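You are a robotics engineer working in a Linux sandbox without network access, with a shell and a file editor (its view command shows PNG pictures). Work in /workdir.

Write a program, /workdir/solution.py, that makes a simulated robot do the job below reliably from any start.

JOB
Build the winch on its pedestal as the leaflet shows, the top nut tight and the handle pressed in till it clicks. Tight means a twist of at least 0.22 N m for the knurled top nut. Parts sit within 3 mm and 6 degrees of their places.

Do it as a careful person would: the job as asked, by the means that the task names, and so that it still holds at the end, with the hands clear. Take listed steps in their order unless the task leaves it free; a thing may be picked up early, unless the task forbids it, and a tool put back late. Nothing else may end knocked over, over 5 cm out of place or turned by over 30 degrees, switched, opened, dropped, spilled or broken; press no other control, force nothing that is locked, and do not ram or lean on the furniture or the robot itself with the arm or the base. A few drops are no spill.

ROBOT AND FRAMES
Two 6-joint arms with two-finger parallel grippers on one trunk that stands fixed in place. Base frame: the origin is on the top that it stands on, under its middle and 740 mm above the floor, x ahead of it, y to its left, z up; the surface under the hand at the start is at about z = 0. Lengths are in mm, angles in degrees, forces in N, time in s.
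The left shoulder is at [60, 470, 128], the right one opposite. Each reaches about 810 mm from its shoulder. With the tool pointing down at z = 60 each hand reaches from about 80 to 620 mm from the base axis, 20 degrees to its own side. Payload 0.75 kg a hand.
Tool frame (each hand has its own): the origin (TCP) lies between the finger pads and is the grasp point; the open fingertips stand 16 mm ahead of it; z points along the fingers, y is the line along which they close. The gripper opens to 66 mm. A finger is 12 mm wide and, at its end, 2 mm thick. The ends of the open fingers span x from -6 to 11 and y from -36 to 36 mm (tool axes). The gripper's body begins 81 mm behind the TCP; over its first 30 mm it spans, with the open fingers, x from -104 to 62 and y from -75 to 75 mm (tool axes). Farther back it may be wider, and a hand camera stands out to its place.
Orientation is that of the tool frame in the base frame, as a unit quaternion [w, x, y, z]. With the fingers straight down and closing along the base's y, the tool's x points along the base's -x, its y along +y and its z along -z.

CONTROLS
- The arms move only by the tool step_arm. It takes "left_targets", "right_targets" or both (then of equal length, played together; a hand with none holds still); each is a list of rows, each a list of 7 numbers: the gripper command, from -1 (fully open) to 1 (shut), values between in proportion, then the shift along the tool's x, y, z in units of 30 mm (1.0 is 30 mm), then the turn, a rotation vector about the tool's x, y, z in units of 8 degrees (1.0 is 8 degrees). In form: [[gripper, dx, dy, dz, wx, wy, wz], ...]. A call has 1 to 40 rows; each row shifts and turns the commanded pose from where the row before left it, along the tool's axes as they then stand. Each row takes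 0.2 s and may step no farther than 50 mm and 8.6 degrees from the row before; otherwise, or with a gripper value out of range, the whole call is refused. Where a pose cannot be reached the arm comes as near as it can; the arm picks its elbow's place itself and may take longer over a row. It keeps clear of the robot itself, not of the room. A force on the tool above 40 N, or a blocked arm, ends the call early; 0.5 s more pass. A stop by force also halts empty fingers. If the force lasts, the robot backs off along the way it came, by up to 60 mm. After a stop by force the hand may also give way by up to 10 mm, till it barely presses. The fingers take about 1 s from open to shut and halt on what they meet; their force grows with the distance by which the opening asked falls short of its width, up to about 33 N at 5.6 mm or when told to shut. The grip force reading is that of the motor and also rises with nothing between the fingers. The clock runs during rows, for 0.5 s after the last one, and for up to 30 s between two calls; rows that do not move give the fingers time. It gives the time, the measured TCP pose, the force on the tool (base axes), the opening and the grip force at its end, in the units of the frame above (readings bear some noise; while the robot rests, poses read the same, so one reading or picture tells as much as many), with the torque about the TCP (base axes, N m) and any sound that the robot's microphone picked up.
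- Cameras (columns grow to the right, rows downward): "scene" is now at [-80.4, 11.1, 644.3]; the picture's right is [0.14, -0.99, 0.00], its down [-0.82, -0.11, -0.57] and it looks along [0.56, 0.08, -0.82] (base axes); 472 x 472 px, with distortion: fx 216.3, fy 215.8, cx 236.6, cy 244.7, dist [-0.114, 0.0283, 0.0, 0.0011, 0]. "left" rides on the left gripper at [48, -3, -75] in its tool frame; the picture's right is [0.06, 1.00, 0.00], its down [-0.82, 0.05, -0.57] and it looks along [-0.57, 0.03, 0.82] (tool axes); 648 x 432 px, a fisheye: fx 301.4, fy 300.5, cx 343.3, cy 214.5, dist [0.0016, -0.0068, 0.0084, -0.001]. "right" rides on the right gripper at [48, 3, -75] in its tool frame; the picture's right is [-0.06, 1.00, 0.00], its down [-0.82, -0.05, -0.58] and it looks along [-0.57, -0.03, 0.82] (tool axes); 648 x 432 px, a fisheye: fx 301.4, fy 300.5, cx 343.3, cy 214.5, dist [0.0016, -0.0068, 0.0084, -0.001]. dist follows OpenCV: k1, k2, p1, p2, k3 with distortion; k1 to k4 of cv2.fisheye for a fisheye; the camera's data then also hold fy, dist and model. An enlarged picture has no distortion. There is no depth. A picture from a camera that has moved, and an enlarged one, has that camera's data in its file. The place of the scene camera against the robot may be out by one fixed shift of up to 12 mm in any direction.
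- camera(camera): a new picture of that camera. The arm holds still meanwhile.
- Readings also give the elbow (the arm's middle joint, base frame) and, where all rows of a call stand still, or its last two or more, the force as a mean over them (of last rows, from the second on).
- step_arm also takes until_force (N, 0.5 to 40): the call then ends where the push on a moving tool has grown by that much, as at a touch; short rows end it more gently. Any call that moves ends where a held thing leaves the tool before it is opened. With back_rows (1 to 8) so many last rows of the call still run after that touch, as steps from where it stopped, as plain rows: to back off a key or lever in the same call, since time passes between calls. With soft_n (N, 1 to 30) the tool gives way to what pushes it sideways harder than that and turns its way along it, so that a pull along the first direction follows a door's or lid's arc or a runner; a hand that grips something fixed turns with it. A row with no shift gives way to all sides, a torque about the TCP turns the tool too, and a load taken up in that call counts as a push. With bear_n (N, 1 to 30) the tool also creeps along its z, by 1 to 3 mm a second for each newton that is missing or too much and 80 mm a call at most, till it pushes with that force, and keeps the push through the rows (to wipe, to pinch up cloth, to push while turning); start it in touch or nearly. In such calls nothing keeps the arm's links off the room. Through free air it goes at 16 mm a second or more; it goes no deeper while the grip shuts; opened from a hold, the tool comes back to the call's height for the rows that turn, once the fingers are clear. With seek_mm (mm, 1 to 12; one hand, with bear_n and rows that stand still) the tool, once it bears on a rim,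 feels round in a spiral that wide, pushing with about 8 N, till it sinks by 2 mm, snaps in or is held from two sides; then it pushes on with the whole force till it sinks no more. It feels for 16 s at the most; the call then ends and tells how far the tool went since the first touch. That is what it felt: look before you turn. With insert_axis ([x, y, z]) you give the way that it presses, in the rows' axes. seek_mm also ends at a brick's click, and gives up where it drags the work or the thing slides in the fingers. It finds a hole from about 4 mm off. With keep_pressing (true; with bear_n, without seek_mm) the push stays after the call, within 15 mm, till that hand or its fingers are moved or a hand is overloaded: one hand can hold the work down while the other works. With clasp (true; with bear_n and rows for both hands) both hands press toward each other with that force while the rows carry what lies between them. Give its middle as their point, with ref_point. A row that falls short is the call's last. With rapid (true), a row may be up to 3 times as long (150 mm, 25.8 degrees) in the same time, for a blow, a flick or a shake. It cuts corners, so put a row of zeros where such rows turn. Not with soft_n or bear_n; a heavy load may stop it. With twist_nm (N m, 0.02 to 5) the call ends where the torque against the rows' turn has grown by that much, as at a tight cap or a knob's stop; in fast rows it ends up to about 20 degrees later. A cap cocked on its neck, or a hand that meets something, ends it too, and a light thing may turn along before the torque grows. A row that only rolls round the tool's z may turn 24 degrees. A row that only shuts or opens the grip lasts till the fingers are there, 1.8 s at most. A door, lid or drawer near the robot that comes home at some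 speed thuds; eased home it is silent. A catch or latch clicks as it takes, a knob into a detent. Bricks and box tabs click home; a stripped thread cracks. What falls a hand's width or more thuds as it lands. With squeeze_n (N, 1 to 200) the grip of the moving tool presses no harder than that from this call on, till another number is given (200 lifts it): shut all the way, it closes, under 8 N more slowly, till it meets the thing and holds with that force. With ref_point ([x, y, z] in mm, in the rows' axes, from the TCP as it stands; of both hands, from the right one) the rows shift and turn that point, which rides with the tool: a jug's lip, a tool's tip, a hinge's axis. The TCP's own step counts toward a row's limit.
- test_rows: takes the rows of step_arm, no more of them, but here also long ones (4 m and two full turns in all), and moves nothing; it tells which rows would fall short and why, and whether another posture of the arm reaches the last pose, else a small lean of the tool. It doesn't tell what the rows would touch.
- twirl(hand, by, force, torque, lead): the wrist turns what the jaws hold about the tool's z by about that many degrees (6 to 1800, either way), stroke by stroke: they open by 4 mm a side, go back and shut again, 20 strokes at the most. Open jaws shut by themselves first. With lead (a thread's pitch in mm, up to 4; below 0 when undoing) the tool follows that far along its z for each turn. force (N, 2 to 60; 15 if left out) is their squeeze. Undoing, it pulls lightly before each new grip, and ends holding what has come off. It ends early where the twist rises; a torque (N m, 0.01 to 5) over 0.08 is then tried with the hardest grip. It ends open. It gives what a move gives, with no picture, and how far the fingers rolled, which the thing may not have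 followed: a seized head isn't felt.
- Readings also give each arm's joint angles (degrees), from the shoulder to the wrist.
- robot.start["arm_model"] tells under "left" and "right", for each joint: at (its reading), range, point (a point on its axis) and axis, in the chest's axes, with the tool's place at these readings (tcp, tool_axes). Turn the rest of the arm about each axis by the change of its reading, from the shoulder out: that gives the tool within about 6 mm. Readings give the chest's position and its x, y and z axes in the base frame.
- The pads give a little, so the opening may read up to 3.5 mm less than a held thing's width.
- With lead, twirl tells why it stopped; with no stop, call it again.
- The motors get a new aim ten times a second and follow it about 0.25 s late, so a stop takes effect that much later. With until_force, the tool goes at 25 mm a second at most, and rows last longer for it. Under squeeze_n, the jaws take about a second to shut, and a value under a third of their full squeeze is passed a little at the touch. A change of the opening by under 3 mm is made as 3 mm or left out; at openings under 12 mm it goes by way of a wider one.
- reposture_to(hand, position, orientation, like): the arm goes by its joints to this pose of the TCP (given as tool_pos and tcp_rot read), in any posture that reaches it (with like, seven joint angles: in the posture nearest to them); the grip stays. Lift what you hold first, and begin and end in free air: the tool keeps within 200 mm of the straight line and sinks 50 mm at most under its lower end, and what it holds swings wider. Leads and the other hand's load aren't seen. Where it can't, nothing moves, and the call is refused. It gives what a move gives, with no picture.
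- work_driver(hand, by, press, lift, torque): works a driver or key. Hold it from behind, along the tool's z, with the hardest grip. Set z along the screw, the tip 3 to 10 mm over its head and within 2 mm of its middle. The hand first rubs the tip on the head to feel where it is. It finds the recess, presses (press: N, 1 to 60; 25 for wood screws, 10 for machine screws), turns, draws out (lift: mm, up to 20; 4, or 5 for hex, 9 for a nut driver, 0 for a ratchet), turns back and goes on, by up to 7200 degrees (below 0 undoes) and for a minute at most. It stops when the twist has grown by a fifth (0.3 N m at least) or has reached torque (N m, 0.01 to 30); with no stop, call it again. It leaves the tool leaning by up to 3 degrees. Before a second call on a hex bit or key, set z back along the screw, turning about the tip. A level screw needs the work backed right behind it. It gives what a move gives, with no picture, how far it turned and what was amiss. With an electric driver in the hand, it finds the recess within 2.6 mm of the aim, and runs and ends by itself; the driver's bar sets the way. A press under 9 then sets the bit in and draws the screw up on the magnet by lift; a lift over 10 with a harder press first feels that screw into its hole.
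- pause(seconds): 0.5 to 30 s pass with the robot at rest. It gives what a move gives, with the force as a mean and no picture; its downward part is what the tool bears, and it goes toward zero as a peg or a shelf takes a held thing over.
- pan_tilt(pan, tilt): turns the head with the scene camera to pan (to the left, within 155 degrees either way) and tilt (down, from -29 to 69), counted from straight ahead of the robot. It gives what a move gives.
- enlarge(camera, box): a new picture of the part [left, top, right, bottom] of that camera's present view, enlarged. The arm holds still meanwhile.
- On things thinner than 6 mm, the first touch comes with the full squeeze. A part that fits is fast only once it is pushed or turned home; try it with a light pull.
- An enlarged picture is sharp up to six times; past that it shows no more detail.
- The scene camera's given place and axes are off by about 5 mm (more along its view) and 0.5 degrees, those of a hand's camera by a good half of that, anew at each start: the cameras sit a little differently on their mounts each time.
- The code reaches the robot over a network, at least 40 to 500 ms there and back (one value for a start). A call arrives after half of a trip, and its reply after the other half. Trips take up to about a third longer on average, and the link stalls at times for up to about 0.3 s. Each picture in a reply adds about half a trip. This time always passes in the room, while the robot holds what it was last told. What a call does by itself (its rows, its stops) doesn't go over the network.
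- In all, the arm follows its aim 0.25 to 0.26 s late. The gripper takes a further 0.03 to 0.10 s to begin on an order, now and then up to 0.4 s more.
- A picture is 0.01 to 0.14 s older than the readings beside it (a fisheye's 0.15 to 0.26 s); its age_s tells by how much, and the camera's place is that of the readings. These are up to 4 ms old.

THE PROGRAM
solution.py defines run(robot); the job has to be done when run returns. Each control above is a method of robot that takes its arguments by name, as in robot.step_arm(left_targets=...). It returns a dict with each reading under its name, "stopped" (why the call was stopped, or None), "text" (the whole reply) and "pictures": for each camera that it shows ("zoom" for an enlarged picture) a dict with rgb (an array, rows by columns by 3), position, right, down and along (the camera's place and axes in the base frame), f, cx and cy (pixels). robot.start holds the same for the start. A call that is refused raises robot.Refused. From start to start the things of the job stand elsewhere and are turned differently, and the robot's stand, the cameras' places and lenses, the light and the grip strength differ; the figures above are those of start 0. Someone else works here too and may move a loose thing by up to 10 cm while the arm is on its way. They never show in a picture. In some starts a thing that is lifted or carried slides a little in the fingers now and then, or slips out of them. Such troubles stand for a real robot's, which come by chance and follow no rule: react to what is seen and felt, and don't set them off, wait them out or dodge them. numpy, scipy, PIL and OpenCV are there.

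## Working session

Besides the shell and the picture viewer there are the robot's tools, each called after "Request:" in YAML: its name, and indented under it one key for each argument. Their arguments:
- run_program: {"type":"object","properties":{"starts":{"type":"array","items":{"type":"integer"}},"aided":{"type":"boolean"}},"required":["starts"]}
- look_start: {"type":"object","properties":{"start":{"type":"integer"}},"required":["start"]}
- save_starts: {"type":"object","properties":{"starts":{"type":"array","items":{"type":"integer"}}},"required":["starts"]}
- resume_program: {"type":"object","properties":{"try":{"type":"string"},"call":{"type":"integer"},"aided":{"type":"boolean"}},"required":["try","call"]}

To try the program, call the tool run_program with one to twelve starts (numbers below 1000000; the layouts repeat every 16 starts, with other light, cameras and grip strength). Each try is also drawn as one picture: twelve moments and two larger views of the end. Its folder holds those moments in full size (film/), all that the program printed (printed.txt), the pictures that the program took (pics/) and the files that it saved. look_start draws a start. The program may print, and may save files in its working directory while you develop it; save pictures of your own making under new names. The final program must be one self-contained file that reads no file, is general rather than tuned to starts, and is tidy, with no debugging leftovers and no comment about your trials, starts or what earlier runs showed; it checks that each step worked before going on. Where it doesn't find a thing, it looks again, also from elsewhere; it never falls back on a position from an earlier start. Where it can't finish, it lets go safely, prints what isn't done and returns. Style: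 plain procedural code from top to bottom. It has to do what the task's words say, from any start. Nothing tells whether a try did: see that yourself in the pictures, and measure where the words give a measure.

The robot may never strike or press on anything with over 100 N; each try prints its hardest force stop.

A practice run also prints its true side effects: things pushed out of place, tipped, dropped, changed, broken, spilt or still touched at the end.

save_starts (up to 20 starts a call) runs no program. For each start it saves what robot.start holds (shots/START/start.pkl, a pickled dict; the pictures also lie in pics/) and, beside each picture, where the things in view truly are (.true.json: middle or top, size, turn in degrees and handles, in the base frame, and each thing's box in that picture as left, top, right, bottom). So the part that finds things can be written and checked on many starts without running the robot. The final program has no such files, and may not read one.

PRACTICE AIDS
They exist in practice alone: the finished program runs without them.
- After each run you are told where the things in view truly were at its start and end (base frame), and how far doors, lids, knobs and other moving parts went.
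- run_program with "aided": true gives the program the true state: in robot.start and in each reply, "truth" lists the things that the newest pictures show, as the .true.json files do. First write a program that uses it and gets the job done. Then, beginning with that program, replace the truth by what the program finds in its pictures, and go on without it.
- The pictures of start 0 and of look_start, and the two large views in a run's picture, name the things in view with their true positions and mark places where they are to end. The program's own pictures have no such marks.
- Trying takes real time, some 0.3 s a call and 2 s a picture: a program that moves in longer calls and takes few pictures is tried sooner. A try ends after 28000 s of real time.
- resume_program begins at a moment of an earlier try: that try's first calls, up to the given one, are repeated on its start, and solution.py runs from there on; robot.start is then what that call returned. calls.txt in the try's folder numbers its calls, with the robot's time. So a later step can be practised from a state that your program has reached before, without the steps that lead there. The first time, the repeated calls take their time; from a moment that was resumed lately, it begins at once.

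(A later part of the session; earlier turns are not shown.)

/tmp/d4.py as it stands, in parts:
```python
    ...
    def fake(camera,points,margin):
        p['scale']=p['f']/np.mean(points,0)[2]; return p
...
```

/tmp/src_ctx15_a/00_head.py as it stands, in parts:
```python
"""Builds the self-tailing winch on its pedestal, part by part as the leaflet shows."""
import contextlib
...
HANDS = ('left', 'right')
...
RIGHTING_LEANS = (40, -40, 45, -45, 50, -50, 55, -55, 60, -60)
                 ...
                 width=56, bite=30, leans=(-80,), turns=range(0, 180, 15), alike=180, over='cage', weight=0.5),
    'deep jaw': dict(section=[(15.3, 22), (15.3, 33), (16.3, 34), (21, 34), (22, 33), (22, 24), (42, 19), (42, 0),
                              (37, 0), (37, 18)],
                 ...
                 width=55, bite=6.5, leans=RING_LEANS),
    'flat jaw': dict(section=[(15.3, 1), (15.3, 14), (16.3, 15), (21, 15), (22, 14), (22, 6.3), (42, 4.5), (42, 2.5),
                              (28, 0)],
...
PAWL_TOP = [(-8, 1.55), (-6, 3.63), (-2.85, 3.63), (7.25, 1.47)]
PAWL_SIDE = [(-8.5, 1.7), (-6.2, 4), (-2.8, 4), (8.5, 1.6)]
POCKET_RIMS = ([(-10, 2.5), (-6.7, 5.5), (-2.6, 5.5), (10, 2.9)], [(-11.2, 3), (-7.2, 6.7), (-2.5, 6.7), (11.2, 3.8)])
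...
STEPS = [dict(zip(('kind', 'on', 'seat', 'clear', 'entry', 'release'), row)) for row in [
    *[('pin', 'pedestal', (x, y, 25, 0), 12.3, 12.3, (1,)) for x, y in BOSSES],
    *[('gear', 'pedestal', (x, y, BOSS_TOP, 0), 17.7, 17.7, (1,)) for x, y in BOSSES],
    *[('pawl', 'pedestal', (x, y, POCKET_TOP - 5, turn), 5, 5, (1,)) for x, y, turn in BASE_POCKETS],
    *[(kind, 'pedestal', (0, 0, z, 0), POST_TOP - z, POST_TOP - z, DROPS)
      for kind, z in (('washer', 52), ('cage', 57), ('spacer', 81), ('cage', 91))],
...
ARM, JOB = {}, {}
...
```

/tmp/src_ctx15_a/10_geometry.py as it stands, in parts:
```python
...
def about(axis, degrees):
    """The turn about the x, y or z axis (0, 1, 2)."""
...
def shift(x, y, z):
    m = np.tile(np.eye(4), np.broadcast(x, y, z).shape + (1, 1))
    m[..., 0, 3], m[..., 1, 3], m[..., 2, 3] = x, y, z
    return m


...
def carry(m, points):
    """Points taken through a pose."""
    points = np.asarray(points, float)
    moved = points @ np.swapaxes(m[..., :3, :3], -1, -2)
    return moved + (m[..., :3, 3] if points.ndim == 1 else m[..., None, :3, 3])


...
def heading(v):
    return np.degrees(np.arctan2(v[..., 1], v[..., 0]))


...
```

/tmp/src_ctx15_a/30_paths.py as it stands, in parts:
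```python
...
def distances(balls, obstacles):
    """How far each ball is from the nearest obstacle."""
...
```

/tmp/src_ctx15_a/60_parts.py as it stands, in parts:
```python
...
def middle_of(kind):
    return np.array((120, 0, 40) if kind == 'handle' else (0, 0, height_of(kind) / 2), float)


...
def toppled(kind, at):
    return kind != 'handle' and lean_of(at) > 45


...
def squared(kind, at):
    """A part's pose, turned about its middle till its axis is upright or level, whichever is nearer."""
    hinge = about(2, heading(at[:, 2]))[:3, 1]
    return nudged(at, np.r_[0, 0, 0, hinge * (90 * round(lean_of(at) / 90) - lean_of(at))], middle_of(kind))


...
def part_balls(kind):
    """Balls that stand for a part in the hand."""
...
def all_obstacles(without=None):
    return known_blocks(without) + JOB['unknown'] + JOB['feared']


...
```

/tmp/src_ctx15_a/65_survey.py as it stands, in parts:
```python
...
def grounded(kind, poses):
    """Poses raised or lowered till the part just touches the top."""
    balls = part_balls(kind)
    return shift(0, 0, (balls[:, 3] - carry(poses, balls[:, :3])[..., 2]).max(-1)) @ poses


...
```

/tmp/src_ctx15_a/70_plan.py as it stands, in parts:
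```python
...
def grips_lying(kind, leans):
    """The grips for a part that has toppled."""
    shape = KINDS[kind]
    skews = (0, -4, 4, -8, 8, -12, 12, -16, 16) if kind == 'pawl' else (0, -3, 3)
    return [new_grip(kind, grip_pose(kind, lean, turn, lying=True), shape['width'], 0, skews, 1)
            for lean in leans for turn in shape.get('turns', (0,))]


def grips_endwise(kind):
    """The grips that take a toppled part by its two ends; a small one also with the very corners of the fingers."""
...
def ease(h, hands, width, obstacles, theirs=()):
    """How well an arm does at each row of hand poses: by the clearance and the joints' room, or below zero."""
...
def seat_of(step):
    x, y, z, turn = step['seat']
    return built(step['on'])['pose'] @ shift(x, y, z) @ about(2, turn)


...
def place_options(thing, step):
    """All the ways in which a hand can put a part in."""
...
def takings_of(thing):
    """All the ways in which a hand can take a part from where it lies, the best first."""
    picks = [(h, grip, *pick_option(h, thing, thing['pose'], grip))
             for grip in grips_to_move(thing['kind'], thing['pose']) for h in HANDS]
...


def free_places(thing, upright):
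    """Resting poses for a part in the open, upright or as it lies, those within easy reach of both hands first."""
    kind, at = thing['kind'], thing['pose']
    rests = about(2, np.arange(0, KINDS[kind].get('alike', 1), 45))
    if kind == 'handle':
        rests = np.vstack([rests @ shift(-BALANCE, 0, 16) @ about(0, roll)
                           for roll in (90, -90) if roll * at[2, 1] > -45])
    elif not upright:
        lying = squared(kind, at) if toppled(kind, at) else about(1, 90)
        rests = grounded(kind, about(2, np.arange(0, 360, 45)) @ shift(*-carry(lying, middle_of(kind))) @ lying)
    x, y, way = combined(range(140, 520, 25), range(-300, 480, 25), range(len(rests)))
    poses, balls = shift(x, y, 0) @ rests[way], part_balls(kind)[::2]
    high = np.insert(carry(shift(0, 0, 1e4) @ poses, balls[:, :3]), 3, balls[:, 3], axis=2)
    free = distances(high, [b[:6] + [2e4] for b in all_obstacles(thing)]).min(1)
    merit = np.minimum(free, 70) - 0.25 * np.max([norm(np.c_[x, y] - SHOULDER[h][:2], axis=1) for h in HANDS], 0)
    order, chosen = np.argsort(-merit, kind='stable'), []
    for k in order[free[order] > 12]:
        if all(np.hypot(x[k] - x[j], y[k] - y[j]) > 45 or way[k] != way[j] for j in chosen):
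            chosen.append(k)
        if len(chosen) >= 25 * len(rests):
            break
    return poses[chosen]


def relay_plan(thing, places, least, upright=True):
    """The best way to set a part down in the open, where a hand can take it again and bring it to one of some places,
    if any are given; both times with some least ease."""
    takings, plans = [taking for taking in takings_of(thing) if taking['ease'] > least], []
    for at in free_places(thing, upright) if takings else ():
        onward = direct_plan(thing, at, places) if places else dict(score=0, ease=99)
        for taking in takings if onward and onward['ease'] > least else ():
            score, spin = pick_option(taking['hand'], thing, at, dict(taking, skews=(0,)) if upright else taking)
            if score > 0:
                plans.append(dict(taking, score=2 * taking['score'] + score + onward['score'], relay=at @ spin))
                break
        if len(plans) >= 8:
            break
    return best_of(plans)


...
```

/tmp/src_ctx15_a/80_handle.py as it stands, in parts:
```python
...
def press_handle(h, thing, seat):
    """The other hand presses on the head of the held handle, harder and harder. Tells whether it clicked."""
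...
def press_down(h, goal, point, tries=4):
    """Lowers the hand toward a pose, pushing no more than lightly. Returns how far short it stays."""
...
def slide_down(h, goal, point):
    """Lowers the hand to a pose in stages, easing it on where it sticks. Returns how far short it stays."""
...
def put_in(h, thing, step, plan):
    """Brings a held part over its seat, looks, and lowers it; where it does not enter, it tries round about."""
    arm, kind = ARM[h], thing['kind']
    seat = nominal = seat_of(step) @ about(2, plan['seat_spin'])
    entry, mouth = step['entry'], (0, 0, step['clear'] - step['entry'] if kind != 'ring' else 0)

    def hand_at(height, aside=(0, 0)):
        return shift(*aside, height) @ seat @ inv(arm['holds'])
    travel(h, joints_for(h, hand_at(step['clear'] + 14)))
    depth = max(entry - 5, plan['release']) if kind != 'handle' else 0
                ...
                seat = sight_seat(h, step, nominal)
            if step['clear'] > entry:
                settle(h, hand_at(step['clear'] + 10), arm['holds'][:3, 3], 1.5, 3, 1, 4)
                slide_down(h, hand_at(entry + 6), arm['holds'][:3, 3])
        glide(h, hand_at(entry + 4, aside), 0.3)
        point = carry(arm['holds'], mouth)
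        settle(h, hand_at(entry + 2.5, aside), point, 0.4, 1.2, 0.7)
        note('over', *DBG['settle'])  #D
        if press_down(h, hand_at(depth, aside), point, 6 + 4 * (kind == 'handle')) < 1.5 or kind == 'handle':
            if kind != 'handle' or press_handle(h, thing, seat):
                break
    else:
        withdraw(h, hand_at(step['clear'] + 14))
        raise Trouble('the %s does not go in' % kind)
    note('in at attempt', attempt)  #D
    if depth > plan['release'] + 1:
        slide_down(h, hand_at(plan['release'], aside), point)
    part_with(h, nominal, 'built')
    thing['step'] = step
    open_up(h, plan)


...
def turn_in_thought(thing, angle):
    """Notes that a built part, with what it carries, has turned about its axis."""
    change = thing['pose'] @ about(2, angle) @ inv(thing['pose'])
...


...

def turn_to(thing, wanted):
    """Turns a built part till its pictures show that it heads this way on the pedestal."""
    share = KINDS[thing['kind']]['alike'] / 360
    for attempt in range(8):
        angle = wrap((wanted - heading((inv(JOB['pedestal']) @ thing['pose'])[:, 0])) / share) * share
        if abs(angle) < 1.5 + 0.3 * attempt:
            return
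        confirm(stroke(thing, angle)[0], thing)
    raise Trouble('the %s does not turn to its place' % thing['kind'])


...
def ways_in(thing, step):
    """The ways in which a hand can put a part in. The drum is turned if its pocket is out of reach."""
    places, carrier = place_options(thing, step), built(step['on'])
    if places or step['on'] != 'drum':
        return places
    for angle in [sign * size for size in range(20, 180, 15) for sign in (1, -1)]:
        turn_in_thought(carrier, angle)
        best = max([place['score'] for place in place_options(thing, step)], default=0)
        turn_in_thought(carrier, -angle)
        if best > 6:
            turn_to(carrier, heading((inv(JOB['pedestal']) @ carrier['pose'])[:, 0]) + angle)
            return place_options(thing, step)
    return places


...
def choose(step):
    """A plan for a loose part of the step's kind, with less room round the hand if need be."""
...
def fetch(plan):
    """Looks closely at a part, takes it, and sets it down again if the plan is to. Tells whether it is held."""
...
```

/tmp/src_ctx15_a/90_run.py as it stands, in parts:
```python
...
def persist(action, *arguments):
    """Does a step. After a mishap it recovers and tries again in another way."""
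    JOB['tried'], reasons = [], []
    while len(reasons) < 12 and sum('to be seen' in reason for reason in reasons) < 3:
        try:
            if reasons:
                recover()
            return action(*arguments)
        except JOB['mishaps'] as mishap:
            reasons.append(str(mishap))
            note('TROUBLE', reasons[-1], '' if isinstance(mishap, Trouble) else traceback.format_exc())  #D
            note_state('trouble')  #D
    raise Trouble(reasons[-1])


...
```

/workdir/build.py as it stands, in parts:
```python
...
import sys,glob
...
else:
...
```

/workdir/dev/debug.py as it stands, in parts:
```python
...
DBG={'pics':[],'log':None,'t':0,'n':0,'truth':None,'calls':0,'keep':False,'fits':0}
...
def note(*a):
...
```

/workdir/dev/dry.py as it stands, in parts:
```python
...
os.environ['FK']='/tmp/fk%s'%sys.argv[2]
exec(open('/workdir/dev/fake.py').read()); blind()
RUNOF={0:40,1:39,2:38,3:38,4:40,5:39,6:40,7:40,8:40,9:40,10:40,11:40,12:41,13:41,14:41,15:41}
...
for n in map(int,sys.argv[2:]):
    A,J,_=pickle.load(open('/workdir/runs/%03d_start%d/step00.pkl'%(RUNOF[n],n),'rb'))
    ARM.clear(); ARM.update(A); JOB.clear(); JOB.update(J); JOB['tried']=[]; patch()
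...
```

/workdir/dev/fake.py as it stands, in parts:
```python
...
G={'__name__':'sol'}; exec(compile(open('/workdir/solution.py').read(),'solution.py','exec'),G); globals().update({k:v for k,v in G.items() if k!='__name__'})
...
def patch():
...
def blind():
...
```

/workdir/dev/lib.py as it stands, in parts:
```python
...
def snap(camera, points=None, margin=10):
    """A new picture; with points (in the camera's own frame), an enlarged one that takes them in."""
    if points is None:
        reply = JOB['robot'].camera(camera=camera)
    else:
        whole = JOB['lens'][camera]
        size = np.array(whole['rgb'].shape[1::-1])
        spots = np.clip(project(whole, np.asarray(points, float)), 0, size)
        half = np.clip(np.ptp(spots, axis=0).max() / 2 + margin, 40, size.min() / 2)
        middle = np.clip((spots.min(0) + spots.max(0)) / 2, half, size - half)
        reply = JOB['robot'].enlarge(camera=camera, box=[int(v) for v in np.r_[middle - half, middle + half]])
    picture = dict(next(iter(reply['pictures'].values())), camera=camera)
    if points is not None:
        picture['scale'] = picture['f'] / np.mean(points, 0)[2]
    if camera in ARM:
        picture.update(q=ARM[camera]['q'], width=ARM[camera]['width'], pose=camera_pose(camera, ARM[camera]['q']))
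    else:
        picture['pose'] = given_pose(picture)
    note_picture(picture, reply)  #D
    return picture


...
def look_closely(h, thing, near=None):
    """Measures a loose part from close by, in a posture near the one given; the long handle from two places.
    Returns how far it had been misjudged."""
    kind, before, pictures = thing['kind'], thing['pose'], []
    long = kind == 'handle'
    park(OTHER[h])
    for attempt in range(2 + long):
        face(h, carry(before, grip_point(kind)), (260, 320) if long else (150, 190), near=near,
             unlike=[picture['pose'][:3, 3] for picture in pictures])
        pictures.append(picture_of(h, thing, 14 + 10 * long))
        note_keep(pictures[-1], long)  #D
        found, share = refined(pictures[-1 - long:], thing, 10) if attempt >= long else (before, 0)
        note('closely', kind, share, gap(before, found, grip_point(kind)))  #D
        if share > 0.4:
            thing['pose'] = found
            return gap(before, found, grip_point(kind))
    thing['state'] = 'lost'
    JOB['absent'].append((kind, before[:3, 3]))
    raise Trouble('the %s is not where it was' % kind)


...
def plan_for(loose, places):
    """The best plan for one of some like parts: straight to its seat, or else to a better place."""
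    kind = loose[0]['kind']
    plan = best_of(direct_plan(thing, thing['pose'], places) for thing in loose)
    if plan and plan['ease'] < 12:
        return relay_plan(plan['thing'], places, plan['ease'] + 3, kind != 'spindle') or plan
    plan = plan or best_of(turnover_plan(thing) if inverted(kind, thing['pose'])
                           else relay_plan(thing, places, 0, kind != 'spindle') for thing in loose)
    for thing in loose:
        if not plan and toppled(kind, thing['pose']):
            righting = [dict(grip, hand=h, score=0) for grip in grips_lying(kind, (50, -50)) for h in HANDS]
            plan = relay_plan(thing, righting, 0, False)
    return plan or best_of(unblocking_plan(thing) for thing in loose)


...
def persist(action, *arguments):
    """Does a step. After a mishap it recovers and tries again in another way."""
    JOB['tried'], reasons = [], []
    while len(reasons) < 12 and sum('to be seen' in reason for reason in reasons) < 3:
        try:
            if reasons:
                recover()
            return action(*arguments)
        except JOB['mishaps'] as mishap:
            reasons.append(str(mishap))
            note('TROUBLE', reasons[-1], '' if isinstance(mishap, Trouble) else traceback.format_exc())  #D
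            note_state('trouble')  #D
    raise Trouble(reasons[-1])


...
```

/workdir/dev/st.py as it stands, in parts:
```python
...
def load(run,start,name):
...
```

```bash
cd /workdir; python - <<'E'
import sys; sys.path.insert(0,'dev'); from ed import *
sub('src/70_plan.py',"""        lying = squared(kind, at) if toppled(kind, at) else about(1, 90)
""","""        lying = squared(kind, at) if toppled(kind, at) else about(1, 90)
        lying = about(1, 90) @ about(2, PAWL_FLANK) if kind == 'pawl' else lying
""")
sub('src/70_plan.py','"""Resting poses for a part in the open, upright or as it lies, those within easy reach of both hands first."""','"""Resting poses for a part in the open, upright or on its side, those within easy reach of both hands first."""')
sub('src/00_head.py',"PAWL_SIDE = [(-8.5, 1.7), (-6.2, 4), (-2.8, 4), (8.5, 1.6)]","PAWL_SIDE, PAWL_FLANK = [(-8.5, 1.7), (-6.2, 4), (-2.8, 4), (8.5, 1.6)], 78")
E
python build.py
cat > dev/att.py <<'E'
"""planning-only test of dropped attitudes: python dev/att.py SEED COUNT kind.."""
import os,sys,time,traceback
os.environ['FK']='/tmp/fk_att%s'%sys.argv[1]
exec(open('/workdir/dev/fake.py').read()); blind()
RUNOF={0:40,1:39,2:38,3:38,4:40,5:39,6:40,7:40,8:40,9:40,10:40,11:40,12:41,13:41,14:41,15:41}
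rng=np.random.default_rng(int(sys.argv[1])); COUNT=int(sys.argv[2])
side=about(1,90)
ATT={'pin':[('lying',side)],'gear':[('rim',side@about(2,11.25))],
 'pawl':[('thin',side),('flank',side@about(2,78)),('thick',side@about(2,180))],
 'washer':[('rim',side)],'cage':[('rim',side)],'spacer':[('rim',side)],'ring':[('rim',side)],'nut':[('rim',side)],
 'deep jaw':[('inv',about(0,180)),('rim',side),('tilt',about(1,143))],
 'flat jaw':[('inv',about(0,180)),('tilt',about(1,153)),('rock',about(1,10))],
 'feeder':[('inv',about(0,180)),('rim',side@about(2,70))],
 'spindle':[('lying',about(1,88))],'drum':[('inv',about(0,180)),('lying',about(1,105))]}
G['note_state']=lambda *a:None; G['note_picture']=lambda *a:None; G['note_keep']=lambda *a:None
G['turn_to']=lambda t,w:turn_in_thought(t,w-heading((inv(JOB['pedestal'])@t['pose'])[:,0]))
for kind in [k.replace('_',' ') for k in sys.argv[3:]]:
  for name,att in ATT[kind]:
    res=[]; t0=time.time()
    for trial in range(COUNT):
        n=int(rng.integers(16))
        A,J,_=pickle.load(open('/workdir/runs/%03d_start%d/step00.pkl'%(RUNOF[n],n),'rb'))
        ARM.clear(); ARM.update(A); JOB.clear(); JOB.update(J); JOB['tried']=[]; patch()
        first=max(k for k,s in enumerate(STEPS) if s['kind']==kind)
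        for s in STEPS[:first]:
            t=[t for t in JOB['things'] if t['kind']==s['kind'] and t['state']=='loose'][0]
            t.update(pose=seat_of(s)@shift(0,0,-6*(s['kind']=='nut')),state='built',step=s)
        JOB['done']=first; DBG['log']=open('log.txt','w'); DBG['t0']=0
        t=[t for t in JOB['things'] if t['kind']==kind and t['state']=='loose'][0]
        while True:
            x,y=rng.uniform(100,560),rng.uniform(-380,480)
            at=grounded(kind,shift(x,y,0)@about(2,rng.uniform(0,360))@shift(*-carry(att,middle_of(kind)))@att)
            P=carry(at,part_balls(kind)[:,:3]); d=distances(np.insert(P,3,0,axis=1),all_obstacles(t)).min()
            if d>float(os.environ.get('FREE',3)): break
        t['pose']=at; out='loop'
        for k in range(6):
            try: plan=choose(STEPS[first])
            except Trouble as e: out='FAIL@%d(L%d %d,%d d%d)'%(k,n,x,y,d); break
            if 'relay' not in plan: out=str(k); break
            plan['thing']['pose']=plan['relay']
        res.append(out)
    print(kind,name,' '.join(res),'cpu %d'%((time.time()-t0)/COUNT),flush=True)
E
export OMP_NUM_THREADS=1; (timeout 550 python dev/att.py 1 6 pawl pin gear > /tmp/a1.txt 2>&1 &  timeout 550 python dev/att.py 2 5 washer cage spacer ring nut spindle feeder > /tmp/a2.txt 2>&1; wait); cat /tmp/a1.txt /tmp/a2.txt
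```

```text
2727 lines
```

```bash
cd /workdir; sleep 20; cat /tmp/a1.txt /tmp/a2.txt; ps aux | grep att.py | head
```

```text
agent    16749  0.0  0.0   4320  2628 ?        S    15:40   0:00 grep att.py
```

```bash
cd /workdir; python - <<'E'
s=open('dev/att.py').read()
s=s.replace("d=distances(np.insert(P,3,0,axis=1),all_obstacles(t)).min()","d=distances(np.insert(P+(0,0,1e4),3,0,axis=1),[b[:6]+[2e4] for b in all_obstacles(t)]).min()")
open('dev/att.py','w').write(s)
E
export OMP_NUM_THREADS=1; (timeout 400 python dev/att.py 1 6 pawl pin gear > /tmp/a1.txt 2>&1 &  timeout 400 python dev/att.py 2 5 washer cage spacer ring nut spindle feeder > /tmp/a2.txt 2>&1 &) ; sleep 60; cat /tmp/a1.txt /tmp/a2.txt; cat src/65_survey.py | sed -n 1,263p
```

```text
washer rim 0 0 0 0 0 cpu 0
cage rim 1 0 0 1 1 cpu 2
spacer rim 0 0 0 0 0 cpu 2
ring rim 0 0 0 0 0 cpu 0
nut rim 1 0 0 0 0 cpu 0
spindle lying 0 1 1 0 0 cpu 2
# ---------------------------------------------------------------- surveying the top

def overview(h, point):
    """A picture of the top round a point as if a hand's camera looked straight down, made of enlarged ones."""
    at = camera_pose(h, ARM[h]['q'])
    xs, ys = (np.arange(v + VIEW_REACH, v - VIEW_REACH, -1 / MAP_SCALE) for v in point[:2])
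    total, weights = np.zeros((len(xs), len(ys), 3), np.float32), np.zeros((len(xs), len(ys), 1), np.float32)
    for rows, columns in itertools.product((slice(len(xs) // 2 + 20), slice(len(xs) // 2 - 20, None)), repeat=2):
        picture = snap(h, carry(inv(at), [(xs[rows][i], ys[columns][j], 0) for i in (0, -1) for j in (0, -1)]), 0)
        free = np.uint8(uncovered(picture, np.dstack(np.meshgrid(*map(np.arange, picture['rgb'].shape[1::-1]))), 1))
        weight = np.minimum(cv2.distanceTransform(free, cv2.DIST_L1, 3), 30)
        layers = top_view(picture, np.dstack([picture['rgb'], weight]).astype(np.float32), xs[rows], ys[columns], 0)
        total[rows, columns] += layers[..., :3] * layers[..., 3:]
        weights[rows, columns] += layers[..., 3:]
    x, y, z = at[:3, 3]
    return dict(rgb=np.uint8(total / np.maximum(weights, 1e-6) + 0.5), fingers=np.uint8(weights[..., 0] < 1), camera=h,
                pose=shift(x, y, z) @ about(2, -90) @ about(0, 180), f=z * MAP_SCALE,
                cx=(ys[0] - y) * MAP_SCALE, cy=(xs[0] - x) * MAP_SCALE)


def tour(lookouts):
    """Overviews of the top round some points, each by the nearer hand."""
    views = []
    for x, y in lookouts:
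        h = 'left' if y > 0 else 'right'
        try:
            park(OTHER[h])
            face(h, np.array([x, y, 0]), (460,), (85, 75, 65, 55))
        except Trouble:
            continue
        views.append(overview(h, (x, y)))
    return views


def colour_map(view, colour):
    """How much each pixel of an overview looks like a colour, from 0 to 255."""
    if colour not in view:
        level = tones(dict(view))
        mat = (view['fingers'] == 0) & (level[..., 1] < -0.08)
        usual = np.median(level[mat], 0) if mat.any() else np.zeros(3, np.float32)
        mat = np.float32(mat & (norm((level - usual)[..., 1:], axis=2) < 0.1))[..., None]
        level -= (cv2.blur(level * mat, (91, 91)) + 1e-3 * usual) / (cv2.blur(mat, (91, 91))[..., None] + 1e-3)
        for name, (mean, spread) in COLOURS.items():
            unlike = 1 - np.exp(-0.5 * (((level - np.float32(mean)) / np.float32(spread)) ** 2).sum(2))
            view[name] = np.uint8(255 * (unlike if name == 'not mat' else 1 - unlike ** 2))
    return view[colour]


def cropped(view, points):
    """The part of an overview round some points."""
    spots = pixels(view, points)
    (left, top), (right, bottom) = np.clip([spots.min(0) - 50, spots.max(0) + 50], 0, None).astype(int)
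    return dict(view, rgb=view['rgb'][top:bottom, left:right], fingers=view['fingers'][top:bottom, left:right],
                cx=view['cx'] - left, cy=view['cy'] - top)


def outline_of(kind, grow):
    """The outline of a piece of furniture, grown by so much, as pairs of points at its foot and top."""
    if kind == 'leaflet':
        points = carry(about(1, -63), polygon(both_sides([(-grow, 210 + grow), (99, 210 + grow)]), 0, 8)[:, :3])
        return np.stack([points[points[:, 2] < 80]] * 2, 1)
    blocks = np.array(FURNITURE[kind], float)
    halves = blocks[:, 3:5] + 0.85 * blocks[:, 5:6]
    pairs = np.vstack([np.stack([polygon(b[:2] + (half + grow) * both_sides([(1, 1), (-1, 1)]), z, 10)[:, :3]
                                 for z in (0, b[6])], 1) for b, half in zip(blocks, halves) if half[1] > 5])
    return pairs[((abs(pairs[:, :1, :2] - blocks[:, :2]) - halves).max(2).min(1) > 3) | (grow < 0)]


def pattern_of(kind, lying):
    """Where a thing shows a colour and where it shows none: the colour, a weight, and rows of points of which the least
    coloured counts."""
    if kind in FURNITURE:
        colour = 'white' if kind == 'leaflet' else 'wood'
        return [(colour, 1, outline_of(kind, -3).reshape(-1, 1, 3)), (colour, -1, outline_of(kind, 4))]
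    if kind == 'handle':
        knob = np.vstack([circle(10, z, (KNOB, 0), 4) for z in (48, 60, 80, 100, 115)])[:, None, :3]
        bar = np.array([[(x, 0, 21 + 0.08 * x)] for x in range(20, 180, 16)]
                       + [[(x, 0, z)] for x in (-9, 9) for z in (8, 22)])
        beside = np.array([[(x, 18 * s, 21 + 0.08 * x), (x, 0, 21 + 0.08 * x + 16 * s), (x, 0, 21 + 0.08 * x - 16 * s)]
                           for x in (40, 90, 140) for s in (-1, 1)] + [[(-22, 0, 22)] * 3])
        return [('red', 0.6, knob), ('steel', 0.5, bar), ('steel', -0.3, beside),
                ('red', -0.2, np.array([[(KNOB, 0, 130)], [(KNOB, 0, 30)]]))]
    (colour, *rings), radius, height = PAINT[kind], radius_of(kind), height_of(kind)
    if lying:
        box = both_sides([(1, 1), (-1, 1)])
        inside, outside = (carry(shift(0, 0, height / 2) @ about(0, 90), polygon(box * size, 0, height / 4)[:, :3])
                           for size in ((radius / 2, height / 2 - 2), (radius + 3, height / 2 + 3)))
        return [(colour, 1, inside[:, None]), ('not mat', -1, outside[:, None])]
    if kind == 'pawl':
        inside, outside = (polygon(both_sides(PAWL_TOP) * size, 14, 4)[:, None, :3]
                           for size in ((0.8, 0.5), (1.3, 1.9)))
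        return [(colour, 1, inside), ('not mat', -1, outside)]
    inside = [circle(r, z, count=12) for r, z in rings] + [segment((28, 0, 4), (50, 0, 4))] * (kind == 'feeder')
    outside = [circle(radius + 3, z, count=12)[:, :3] for z in (height * (kind == 'pin'), height)]
    return [(colour, 1, np.vstack(inside)[:, None, :3]), ('not mat', -1, np.stack(outside, 1))]


def grounded(kind, poses):
    """Poses raised or lowered till the part just touches the top."""
    balls = part_balls(kind)
    return shift(0, 0, (balls[:, 3] - carry(poses, balls[:, :3])[..., 2]).max(-1)) @ poses


def ways_to_rest(kind, lying):
    turns = about(2, np.arange(0, 360, 6 if kind in FURNITURE else 15))
    if kind == 'handle':
        rolls, pitches = np.meshgrid(np.arange(-180, 180, 15), np.arange(-15, 16, 7.5))
        return grounded(kind, (turns[:, None, None] @ about(1, pitches) @ about(0, rolls)).reshape(-1, 4, 4))
    if lying:
        return grounded(kind, turns @ about(0, 90))
    return turns if kind in ('pawl', 'feeder', *FURNITURE) else turns[:1]


def colour_match(views, pattern, poses):
    """How well the free parts of some overviews show a thing's pattern at each of these poses."""
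    if len(poses) > 2000:
        return np.concatenate([colour_match(views, pattern, half) for half in np.array_split(poses, 2)])
    total = 0
    for colour, weight, points in pattern:
        places = carry(poses, points.reshape(-1, 3))
        value, count = 0.002, 0.01
        for view in views:
            spots = pixels(view, places)
            free = sample(view['free'], spots)
            value, count = value + free * sample(colour_map(view, colour), spots) / 255, count + free
        total = total + weight * (value / count).reshape(len(poses), len(points), -1).min(2).mean(1)
    return total


def likely_poses(view, others, kind, lying, count):
    """The poses in which a thing's pattern best matches an overview, and some others with it, each with its match."""
    pattern, rests, random = pattern_of(kind, lying), ways_to_rest(kind, lying), np.random.default_rng(0)
    colour, _, points = pattern[0]
    marks = np.vstack([points[::3, 0] for *_, points in pattern])
    freedom = np.array([1, 1, *[0.7 * (kind == 'handle')] * 3, 60 / np.ptp(marks)])
    rows, columns = np.nonzero((colour_map(view, colour) * view['free'])[::3, ::3] > 150)
    if not len(rows):
        return []
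    spots = random.integers(len(rows), size=min(3 * len(rows) * len(rests), 20000))
    rests = random.choice(rests, len(spots))
    eye, anchors = view['pose'][:3, 3], carry(rests, random.choice(points, len(spots)))[:, 0]
    rays = np.c_[view['cy'] - 3 * rows[spots], view['cx'] - 3 * columns[spots]] / view['f']
    poses = shift(*(eye[:2] + rays * (eye[2] - anchors[:, 2:]) - anchors[:, :2]).T, 0) @ rests
    poses = poses[np.argsort(-colour_match([view], pattern, poses))[:1000]]
    matches = colour_match([view] + others, pattern, poses)
    poses, found = poses[np.argsort(-matches)[:(matches > 0.2).sum()]], []
    while len(poses) and len(found) < count:
        best = poses[0]
        for size in (12, 8, 6, 4, 4, 3, 3, 2, 2, 1, 0.5)[6 * (np.ptp(marks) < 150):]:
            x, y, z, *angles = size * freedom[:, None] * random.normal(size=(6, 100)) * (np.arange(100) > 0)
            middle = shift(*carry(best, marks.mean(0)))
            tries = shift(x, y, z) @ middle @ tumbled(*angles) @ inv(middle) @ best
            matches = colour_match([view] + others, pattern, tries)
            best = tries[matches.argmax()]
        found.append((matches.max(), best))
        for done in (poses[0], best):
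            poses = poses[norm(carry(poses, marks.mean(0)) - carry(done, marks.mean(0)), axis=1) > 15]
    return found


def free_pixels(view, blocks):
    """The pixels of an overview that neither the fingers nor these obstacles cover."""
    free = np.zeros_like(view['fingers'])
    cv2.fillConvexPoly(free, pixels(view, WORK_AREA).astype(np.int32), 1)
    free = np.pad((free > view['fingers'])[1:-1, 1:-1], 1).astype(np.uint8)
    for x, y, turn, length, width, radius, top in blocks:
        rim = circle(radius + 2, 0, count=16)[:, :3]
        rim += np.sign(rim) * (length, width, 0)
        outline = carry(shift(x, y, np.array([0, min(top, 0.8 * view['pose'][2, 3])])) @ about(2, turn), rim)
        cv2.fillConvexPoly(free, cv2.convexHull(pixels(view, outline.reshape(-1, 3)).astype(np.int32)), 0)
    return free


def strange_pixels(view):
    """The free pixels of an overview that show something big which is not the mat."""
    other = np.uint8(colour_map(view, 'not mat') > 180) & view['free']
    return cv2.morphologyEx(other, cv2.MORPH_OPEN, np.ones((int(45 * MAP_SCALE),) * 2, np.uint8))


def missing(kind):
    if kind in FURNITURE:
        return kind not in JOB['furniture']
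    return sum(thing['kind'] == kind and thing['state'] == 'lost' for thing in JOB['things'])


def sightings_of(views, kind):
    """Where some overviews may show a thing of a kind, each with its merit: by the colours, for a part by its edges
    too, and more if a second overview agrees."""
    long, guesses, found = kind in ('handle', *FURNITURE), [], []
    for view in views:
        others = [other for other in views if other is not view and long]
        for lying in (False, True)[kind == 'spindle':1 + (kind in ('pin', 'spindle'))]:
            guesses += [(*guess, view) for guess in likely_poses(view, others, kind, lying, 1 + missing(kind))]
    if long:
        return [(match + 0.3 * (kind in FURNITURE), kind, at) for match, at, _ in guesses]
    guesses = sorted(guesses, key=lambda guess: -guess[0])[:8 + 6 * missing(kind)]
    if kind in IN_RACK and 'rack' in JOB['furniture']:
        guesses += [(0.7, JOB['furniture']['rack'] @ shift(0, y, z) @ about(0, roll), view)
                    for y, z, roll in IN_RACK[kind] for view in views]
    for match, at, view in guesses:
        points = carry(at, part_balls(kind)[:, :3])
        if uncovered(view, pixels(view, points)).mean() > 0.7:
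            at, share = refined([cropped(view, points)], dict(kind=kind, pose=at, state='loose'), 6)
            note('guess', kind, at[:3, 3], lean_of(at), match, share)  #D
            found.append(((match + share) / 2, at, view))
    agreeing = [[second for second, place, other in found if other is not view and norm((place - at)[:3, 3]) < 10]
                for _, at, view in found]
    return [(0.6 * merit + 0.4 * min(max(seconds + [merit - 0.15]), merit), kind, at)
            for (merit, at, _), seconds in zip(found, agreeing)]


def times_absent(kind, point):
    """How often a kind of part has been looked for in vain at a point."""
    near = 45 if kind == 'handle' else 8
    return sum(kind == name and norm((point - place)[:2]) < near for name, place in JOB['absent'])


def recognise(views, least):
    """Notes those of the missing things that some overviews show. The best seen has the first claim to its place."""
    for group in BIGGEST_FIRST:
        for view in views if any(missing(kind) for kind in group) else ():
            view['free'] = free_pixels(view, furniture_blocks(['leaflet']) if 'handle' in group else known_blocks())
            if group in BIGGEST_FIRST[-2:]:
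                view['free'] &= 1 - cv2.dilate(strange_pixels(view), np.ones((int(30 * MAP_SCALE),) * 2, np.uint8))
        finds, claimed = [find for kind in group if missing(kind) for find in sightings_of(views, kind)], []
        finds = [(merit - 0.15 * times_absent(kind, at[:3, 3]), kind, at) for merit, kind, at in finds]
        for merit, kind, at in sorted(finds, key=lambda find: -find[0]):
            if merit > least and kind in FURNITURE:
                JOB['furniture'].setdefault(kind, at)
            elif merit > least and missing(kind):
                middle = carry(at, middle_of(kind))
                if all(norm((middle - other)[:2]) > radius + 8 for other, radius in claimed):
                    note('find', kind, middle, lean_of(at), merit)  #D
                    claimed.append((middle, max(radius_of(kind), 15 * toppled(kind, at))))
                    thing = next(thing for thing in JOB['things'] if thing['kind'] == kind and thing['state'] == 'lost')
                    thing.update(pose=at, state='loose')
                    thing['merit'] = merit  #D


def strange_blocks(views):
    """Obstacles for the places where every overview that takes them in shows something big and unknown."""
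    cells = np.array([(x, y, 0) for x in range(200, 780, 30) for y in range(-560, 700, 30)], float)
    seen = strange = 0
    for view in views:
        view['free'], spots = free_pixels(view, known_blocks()), pixels(view, cells[None])
        seen, strange = seen + sample(view['free'], spots)[0], strange + sample(strange_pixels(view), spots)[0]
    return [block(x, y, 25, 200) for x, y, _ in cells[(seen > 0) & (strange == seen)]]


def unsurveyed(height, far):
    """Obstacles for a top that has not been looked over: what lies on it, and what may stand beyond far."""
    return [block(300, 0, 5, height, 0, 600, 800), block(far + 250, 0, 5, 280, 0, 250, 800)]


def survey():
    """Looks for the things all over the top, and again from other places while parts are missing."""
    views = []
    for lookouts, least in ROUNDS:
        if lost_things():
            views += tour(lookouts)
            recognise(views, least)
            note_views(views)  #D
    return views
```

```bash
cd /workdir; sleep 150; cat /tmp/a1.txt /tmp/a2.txt
```

```text
washer rim 0 0 0 0 0 cpu 0
cage rim 1 0 0 1 1 cpu 2
spacer rim 0 0 0 0 0 cpu 2
ring rim 0 0 0 0 0 cpu 0
nut rim 1 0 0 0 0 cpu 0
spindle lying 0 1 1 0 0 cpu 2
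feeder inv 1 1 1 1 1 cpu 5
```

```bash
cd /workdir; cat /tmp/a1.txt; pkill -f att.py; cat > /tmp/p1.py <<'E'
import os,sys,time
os.environ['FK']='/tmp/fk_p1'
exec(open('/workdir/dev/fake.py').read()); blind()
n=8; A,J,_=pickle.load(open('/workdir/runs/040_start8/step00.pkl','rb'))
ARM.update(A); JOB.update(J); JOB['tried']=[]; patch(); DBG['log']=open('log.txt','w'); DBG['t0']=0
first=5
for s in STEPS[:first]:
    t=[t for t in JOB['things'] if t['kind']==s['kind'] and t['state']=='loose'][0]
    t.update(pose=seat_of(s),state='built',step=s)
kind='pawl'
t=[t for t in JOB['things'] if t['kind']==kind and t['state']=='loose'][0]
JOB['margin']=4
places=place_options(t,STEPS[first]); print(len(places))
for spin in (180,0,78):
    att=about(1,90)@about(2,spin)
    t['pose']=grounded(kind,shift(229,-311,0)@about(2,-74)@shift(*-carry(att,middle_of(kind)))@att)
    t0=time.time(); T=takings_of(t); print(spin,'takings',len(T),[(x['hand'],x['width'],round(x['score'],1)) for x in T[:5]],time.time()-t0)
    t0=time.time(); p=relay_plan(t,places,0,True); print('upright',bool(p),time.time()-t0)
    righting = [dict(grip, hand=h, score=0) for grip in grips_lying(kind, (50, -50)) for h in HANDS]
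    t0=time.time(); p=relay_plan(t,righting,0,False); print('righting',bool(p),time.time()-t0)
    if p: print(p['relay'].round(2),p['hand'],(t['pose']@p['spin']@p['grip']).round(2),(p['relay']@p['grip']).round(2))
E
OMP_NUM_THREADS=1 timeout 400 python /tmp/p1.py
```

```text
8
180 takings 31 [('right', 14, np.float64(12.5)), ('right', 14, np.float64(11.2)), ('right', 14, np.float64(11.0)), ('right', 14, np.float64(11.0)), ('right', 14, np.float64(10.6))] 1.6347644329071045
upright False 45.897266149520874
righting True 8.264045715332031
[[  0.69   0.15  -0.71 194.95]
 [ -0.69  -0.15  -0.71   4.95]
 [ -0.21   0.98   0.     3.33]
 [  0.     0.     0.     1.  ]] right [[  -0.68   -0.28   -0.68  242.25]
 [  -0.19    0.96   -0.19 -307.2 ]
 [   0.71   -0.     -0.71   18.05]
 [   0.      0.      0.      1.  ]] [[  0.39  -0.71  -0.59 198.63]
 [ -0.39  -0.71   0.59  -8.63]
 [ -0.84   0.    -0.54  14.83]
 [  0.     0.     0.     1.  ]]
0 takings 31 [('right', 14, np.float64(12.5)), ('right', 14, np.float64(11.2)), ('right', 14, np.float64(11.0)), ('right', 14, np.float64(11.0)), ('right', 14, np.float64(10.6))] 1.6560800075531006
upright False 45.931997537612915
righting True 4.22915506362915
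[[ -0.69   0.15  -0.71 219.95]
 [  0.69  -0.15  -0.71   4.95]
 [ -0.21  -0.98  -0.     3.33]
 [  0.     0.     0.     1.  ]] right [[  -0.83   -0.28   -0.48  239.43]
 [  -0.24    0.96   -0.14 -308.01]
 [   0.5    -0.     -0.87   21.29]
 [   0.      0.      0.      1.  ]] [[  0.47  -0.71  -0.53 222.25]
 [ -0.47  -0.71   0.53  -7.25]
 [ -0.74  -0.    -0.67  16.6 ]
 [  0.     0.     0.     1.  ]]
78 takings 64 [('right', 17, np.float64(8.5)), ('right', 17, np.float64(8.5)), ('right', 17, np.float64(8.5)), ('right', 17, np.float64(8.5)), ('right', 17, np.float64(8.5))] 1.7031586170196533
upright True 3.3921799659729004
righting True 2.739335536956787
[[ -0.    -0.     1.   133.  ]
 [ -1.     0.    -0.     0.  ]
 [ -0.    -1.    -0.     3.33]
 [  0.     0.     0.     1.  ]] right [[   0.21   -0.96    0.18  225.83]
 [  -0.74   -0.28   -0.62 -299.96]
 [   0.64    0.     -0.77   13.81]
 [   0.      0.      0.      1.  ]] [[ -0.77   0.    -0.64 151.49]
 [ -0.     1.     0.    -0.  ]
 [  0.64   0.    -0.77  13.81]
 [  0.     0.     0.     1.  ]]
```

```bash
cd /workdir; python - <<'E'
import sys; sys.path.insert(0,'dev'); from ed import *
sub('src/70_plan.py',"""    takings, plans = [taking for taking in takings_of(thing) if taking['ease'] > least], []
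""","""    raising, plans = upright and toppled(thing['kind'], thing['pose']), []
    takings = [taking for taking in takings_of(thing)
               if taking['ease'] > least and not (raising and abs(taking['grip'][2, 1]) > 0.9)]
""")
sub('src/70_plan.py',"""    if any are given; both times with some least ease.\"\"\"""","""    if any are given; both times with some least ease. A part held by its two ends cannot be stood up.\"\"\"""")
sub('src/80_handle.py',"""        if press_down(h, hand_at(depth, aside), point, 6 + 4 * (kind == 'handle')) < 1.5 or kind == 'handle':
            if kind != 'handle' or press_handle(h, thing, seat):
                break
""","""        entered = press_down(h, hand_at(depth, aside), point, 6 + 4 * (kind == 'handle')) < 1.5
        if kind == 'handle':
            entered = press_handle(h, thing, seat)
        elif entered and depth > plan['release'] + 1:
            entered = slide_down(h, hand_at(plan['release'], aside), point) < 6 or attempt > 1
        if entered:
            break
""")
sub('src/80_handle.py',"""    if depth > plan['release'] + 1:
        slide_down(h, hand_at(plan['release'], aside), point)
""","")
sub('src/80_handle.py','''    """Brings a held part over its seat, looks, and lowers it; where it does not enter, it tries round about."""''','''    """Brings a held part over its seat, looks, and lowers it. Where it does not enter or sticks on the way down, it
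    looks again, and then tries round about."""''')
sub('src/80_handle.py','''def turn_to(thing, wanted):
    """Turns a built part till its pictures show that it heads this way on the pedestal."""''','''def turn_to(thing, wanted, tolerance=1.5):
    """Turns a built part till its pictures show that it heads this way on the pedestal."""''')
sub('src/80_handle.py',"if abs(angle) < 1.5 + 0.3 * attempt:","if abs(angle) < tolerance + 0.2 * attempt:")
sub('src/80_handle.py',"turn_to(carrier, heading((inv(JOB['pedestal']) @ carrier['pose'])[:, 0]) + angle)","turn_to(carrier, heading((inv(JOB['pedestal']) @ carrier['pose'])[:, 0]) + angle, 5)")
sub('src/90_run.py',"""            reasons.append(str(mishap))
""","""            reasons.append(str(mishap))
            print('Mishap: %s.' % mishap)
""")
E
python build.py; sed -i "s/lambda t,w:/lambda t,w,tol=0:/" dev/att.py
export OMP_NUM_THREADS=1; (timeout 500 python dev/att.py 1 5 pawl pin gear > /tmp/a1.txt 2>&1 &  timeout 500 python dev/att.py 2 3 flat_jaw deep_jaw  drum > /tmp/a2.txt 2>&1 &) ; sleep 240; cat /tmp/a1.txt /tmp/a2.txt
```

```text
2733 lines
pawl thin 2 2 2 2 2 cpu 11
pawl flank 1 1 1 1 2 cpu 4
flat jaw inv 1 1 1 cpu 1
flat jaw tilt 1 1 1 cpu 1
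flat jaw rock 0 0 0 cpu 0
deep jaw inv 1 1 1 cpu 1
deep jaw rim 0 1 0 cpu 0
deep jaw tilt 1 1 1 cpu 0
drum inv FAIL@0(L15 217,153 d30) FAIL@0(L14 218,20 d23) FAIL@0(L8 210,-248 d91) cpu 1
drum lying 0 0 0 cpu 0
```

```bash
cd /workdir; sleep 45; cat /tmp/a1.txt; ps aux | grep att.py | head -3
```

```text
pawl thin 2 2 2 2 2 cpu 11
pawl flank 1 1 1 1 2 cpu 4
agent    16832  0.0  0.0   7696  3148 ?        S    15:48   0:00 timeout 500 python dev/att.py 1 5 pawl pin gear
agent    16855  0.0  0.0   4320  2568 ?        S    15:53   0:00 grep att.py
```

```bash
cd /workdir; cat /tmp/a1.txt; pkill -f att.py; python - <<'E'
s=open('dev/att.py').read()
s=s.replace("  for name,att in ATT[kind]:\n","  for name,att in ATT[kind]:\n    if os.environ.get('ONLY',name)!=name: continue\n")
s=s.replace("        res.append(out)\n","        res.append(out)\n        if os.environ.get('ONLY'): print(out,n,int(x),int(y),int(d),int(time.time()-t0),flush=True)\n")
s=s.replace("import os,sys,time,traceback","import os,sys,time,traceback,faulthandler\nif os.environ.get('ONLY'): faulthandler.dump_traceback_later(100)")
open('dev/att.py','w').write(s)
E
export OMP_NUM_THREADS=1; (ONLY=thick timeout 130 python dev/att.py 5 8 pawl > /tmp/a1.txt 2>&1 & ONLY=rim timeout 130 python dev/att.py 6 8 feeder > /tmp/a2.txt 2>&1; wait); cat /tmp/a1.txt /tmp/a2.txt
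```

```text
pawl thin 2 2 2 2 2 cpu 11
pawl flank 1 1 1 1 2 cpu 4
FAIL@0(L10 471,63 d6) 10 471 63 6 66
2 12 124 -50 76 98
Timeout (0:01:40)!
Thread 0x00007f0d9a8a5780 (most recent call first):
  File "solution.py", line 473 in hand_balls
  File "solution.py", line 520 in clearance
  File "solution.py", line 1746 in ease
  File "solution.py", line 1780 in pick_option
  File "solution.py", line 1850 in takings_of
  File "solution.py", line 1885 in relay_plan
  File "solution.py", line 2384 in <genexpr>
  File "solution.py", line 1758 in best_of
  File "solution.py", line 2383 in plan_for
  File "solution.py", line 2403 in choose
  File "/workdir/dev/att.py", line 39 in <module>
1 7 257 -62 10000 16
1 8 251 204 37 30
Timeout (0:01:40)!
Thread 0x00007f7934ac1780 (most recent call first):
  File "solution.py", line 470 in hand_balls
  File "solution.py", line 1765 in gripping
  File "solution.py", line 1778 in pick_option
  File "solution.py", line 1843 in direct_plan
  File "solution.py", line 1888 in relay_plan
  File "solution.py", line 2384 in <genexpr>
  File "solution.py", line 1758 in best_of
  File "solution.py", line 2383 in plan_for
  File "solution.py", line 2403 in choose
  File "/workdir/dev/att.py", line 39 in <module>
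```

```bash
cd /workdir; cat > dev/reach.py <<'E'
"""map of where a small fallen part cannot be taken: python dev/reach.py SEED COUNT kind step"""
import os,sys,time
os.environ['FK']='/tmp/fk_re%s'%sys.argv[1]
exec(open('/workdir/dev/fake.py').read()); blind()
RUNOF={0:40,1:39,2:38,3:38,4:40,5:39,6:40,7:40,8:40,9:40,10:40,11:40,12:41,13:41,14:41,15:41}
rng=np.random.default_rng(int(sys.argv[1])); COUNT=int(sys.argv[2]); kind=sys.argv[3]; steps=list(map(int,sys.argv[4:]))
side=about(1,90); out=[]
for trial in range(COUNT):
    n=int(rng.integers(16)); first=steps[trial%len(steps)]
    A,J,_=pickle.load(open('/workdir/runs/%03d_start%d/step00.pkl'%(RUNOF[n],n),'rb'))
    ARM.clear(); ARM.update(A); JOB.clear(); JOB.update(J); JOB['tried']=[]; patch()
    for s in STEPS[:first]:
        t=[t for t in JOB['things'] if t['kind']==s['kind'] and t['state']=='loose'][0]
        t.update(pose=seat_of(s),state='built',step=s)
    t=[t for t in JOB['things'] if t['kind']==kind and t['state']=='loose'][0]
    att=side@about(2,78*(kind=='pawl'))
    while True:
        r,a=220*np.sqrt(rng.uniform()),rng.uniform(0,7); x,y=JOB['pedestal'][:2,3]+r*np.array([np.cos(a),np.sin(a)])
        at=grounded(kind,shift(x,y,0)@about(2,rng.uniform(0,360))@shift(*-carry(att,middle_of(kind)))@att)
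        ok=False
        for lv in (0,20,25):
            P=carry(shift(0,0,lv)@at,part_balls(kind)[:,:3]); d=distances(np.insert(P+(0,0,.6),3,0,axis=1),all_obstacles(t)).min()
            if d>0.3: ok=True; break
        if ok: break
    t['pose']=shift(0,0,lv)@at; JOB['margin']=1
    T=takings_of(t); rel=(inv(JOB['pedestal'])@t['pose'])[:3,3]
    out.append((len(T),max([x['ease'] for x in T],default=0)))
    if not T or out[-1][1]<3: print('L%d step %d'%(n,first),'rel',rel.round(),'takings',len(T),round(out[-1][1],1),flush=True)
print(kind,'none',sum(o[0]==0 for o in out),'of',len(out))
E
export OMP_NUM_THREADS=1; (timeout 300 python dev/reach.py 1 100 pawl 4 12 > /tmp/a1.txt 2>&1 & timeout 300 python dev/reach.py 2 150 pin 0 1 > /tmp/a2.txt 2>&1; wait); cat /tmp/a1.txt /tmp/a2.txt
```

```text
L10 step 4 rel [ 84. -48.   3.] takings 0 0
L3 step 12 rel [ 167. -133.    3.] takings 0 0
L5 step 12 rel [ 134. -107.    3.] takings 2 2.8
pawl none 2 of 100
L15 step 0 rel [ 85. -15.   8.] takings 0 0
L3 step 1 rel [ 161. -139.    8.] takings 0 0
pin none 2 of 150
```

```bash
cd /workdir; cat > t/m_end.py <<'E'
build0 = build
def build():
    global PAWL_FLANK
    import os
    if os.getcwd().split('start')[-1] in ('72', '75') or os.environ.get('END'):
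        JOB['tried'], JOB['margin'] = [], 4
        thing = min([t for t in JOB['things'] if t['kind'] == 'pawl'], key=lambda t: norm(t['pose'][:2, 3] - (220, -100)))
        try:
            for PAWL_FLANK in (78, 180):
                for k in range(2):
                    plan = relay_plan(thing, None, 0, False)
                    before = thing['pose']
                    if plan: fetch(plan)
                    if norm((thing['pose'] - before)[:3, :3]) > 0.7 and toppled('pawl', thing['pose']): break
                note('HARNESS', PAWL_FLANK, thing['pose'][:3].ravel())
        except Trouble as e:
            note('HARNESS', e)
        PAWL_FLANK = 78
        thing['state'] = 'lost'
        persist(recover)
        note('HARNESS found', thing['pose'][:3].ravel())
    build0()
E
python build.py t/m_end.py; export OMP_NUM_THREADS=1; sed -i 's/G\[.hunt.\]=lambda \*a:None;/G["hunt"]=lambda *a:[t.update(state="loose") for t in lost_things()];/' dev/dry.py; (END=1 timeout 280 python dev/dry.py 0 8 > /tmp/a1.txt 2>&1 & END=1 timeout 280 python dev/dry.py 0 11 > /tmp/a2.txt 2>&1; wait); cat /tmp/a1.txt /tmp/a2.txt; grep HARN /tmp/fk8/log8.txt /tmp/fk11/log11.txt
```

```text
2756 lines
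/tmp/fk8/log8.txt:[   0  231 p0] HARNESS 78 [  -0.62    0.79   -0.    318.85   -0.79   -0.62    0.   -158.8     0.      0.      1.      0.12]
/tmp/fk11/log11.txt:[   0  249 p0] HARNESS 78 [ -0.87  -0.49  -0.   242.46   0.49  -0.87  -0.     7.91   0.    -0.     1.     0.04]
```

```bash
cd /workdir; python - <<'E'
s=open('t/m_end.py').read()
s=s.replace("global PAWL_FLANK","global PAWL_FLANK, grips_to_move")
s=s.replace("        try:\n","        usual = grips_to_move\n        try:\n")
s=s.replace("                for k in range(2):\n","                grips_to_move = (lambda kind, at: grips_lying(kind, RIGHTING_LEANS)) if PAWL_FLANK == 78 else (lambda kind, at: grips_endwise(kind))\n                for k in range(2):\n")
s=s.replace("        PAWL_FLANK = 78\n","        PAWL_FLANK, grips_to_move = 78, usual\n")
open('t/m_end.py','w').write(s)
E
python build.py t/m_end.py; export OMP_NUM_THREADS=1; (END=1 timeout 200 python dev/dry.py 0 8 > /tmp/a1.txt 2>&1 & END=1 timeout 200 python dev/dry.py 0 11 > /tmp/a2.txt 2>&1; wait); cat /tmp/a1.txt /tmp/a2.txt; grep HARN /tmp/fk8/log8.txt /tmp/fk11/log11.txt
```

```text
2758 lines
8 done 20 t 1451 cpu 130 relays ['pawl', 'pawl', 'pawl', 'pawl', 'handle'] []
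11 done 20 t 1573 cpu 149 relays ['pawl', 'pawl', 'gear', 'pawl', 'pawl', 'pawl', 'pawl', 'pawl', 'feeder', 'handle'] []
/tmp/fk8/log8.txt:[  41    2 p0] HARNESS 78 [  0.    -0.     1.   132.9    1.     0.     0.   -49.88  -0.     1.     0.     3.33]
/tmp/fk8/log8.txt:[  41   48 p0] HARNESS 180 [  0.    -0.     1.   132.9    1.     0.     0.   -49.88  -0.     1.     0.     3.33]
/tmp/fk8/log8.txt:[  45   48 p0] HARNESS found [  0.    -0.     1.   132.9    1.     0.     0.   -49.88  -0.     1.     0.     3.33]
/tmp/fk11/log11.txt:[  37    2 p0] HARNESS 78 [  0.    -0.     1.   132.79   1.     0.     0.    -0.4   -0.     1.     0.     3.33]
/tmp/fk11/log11.txt:[  73   32 p0] HARNESS 180 [  0.     0.71   0.71 234.81  -0.    -0.71   0.71  -4.79   1.    -0.    -0.     8.5 ]
/tmp/fk11/log11.txt:[  78   33 p0] HARNESS found [  0.     0.71   0.71 234.81  -0.    -0.71   0.71  -4.79   1.    -0.    -0.     8.5 ]
```

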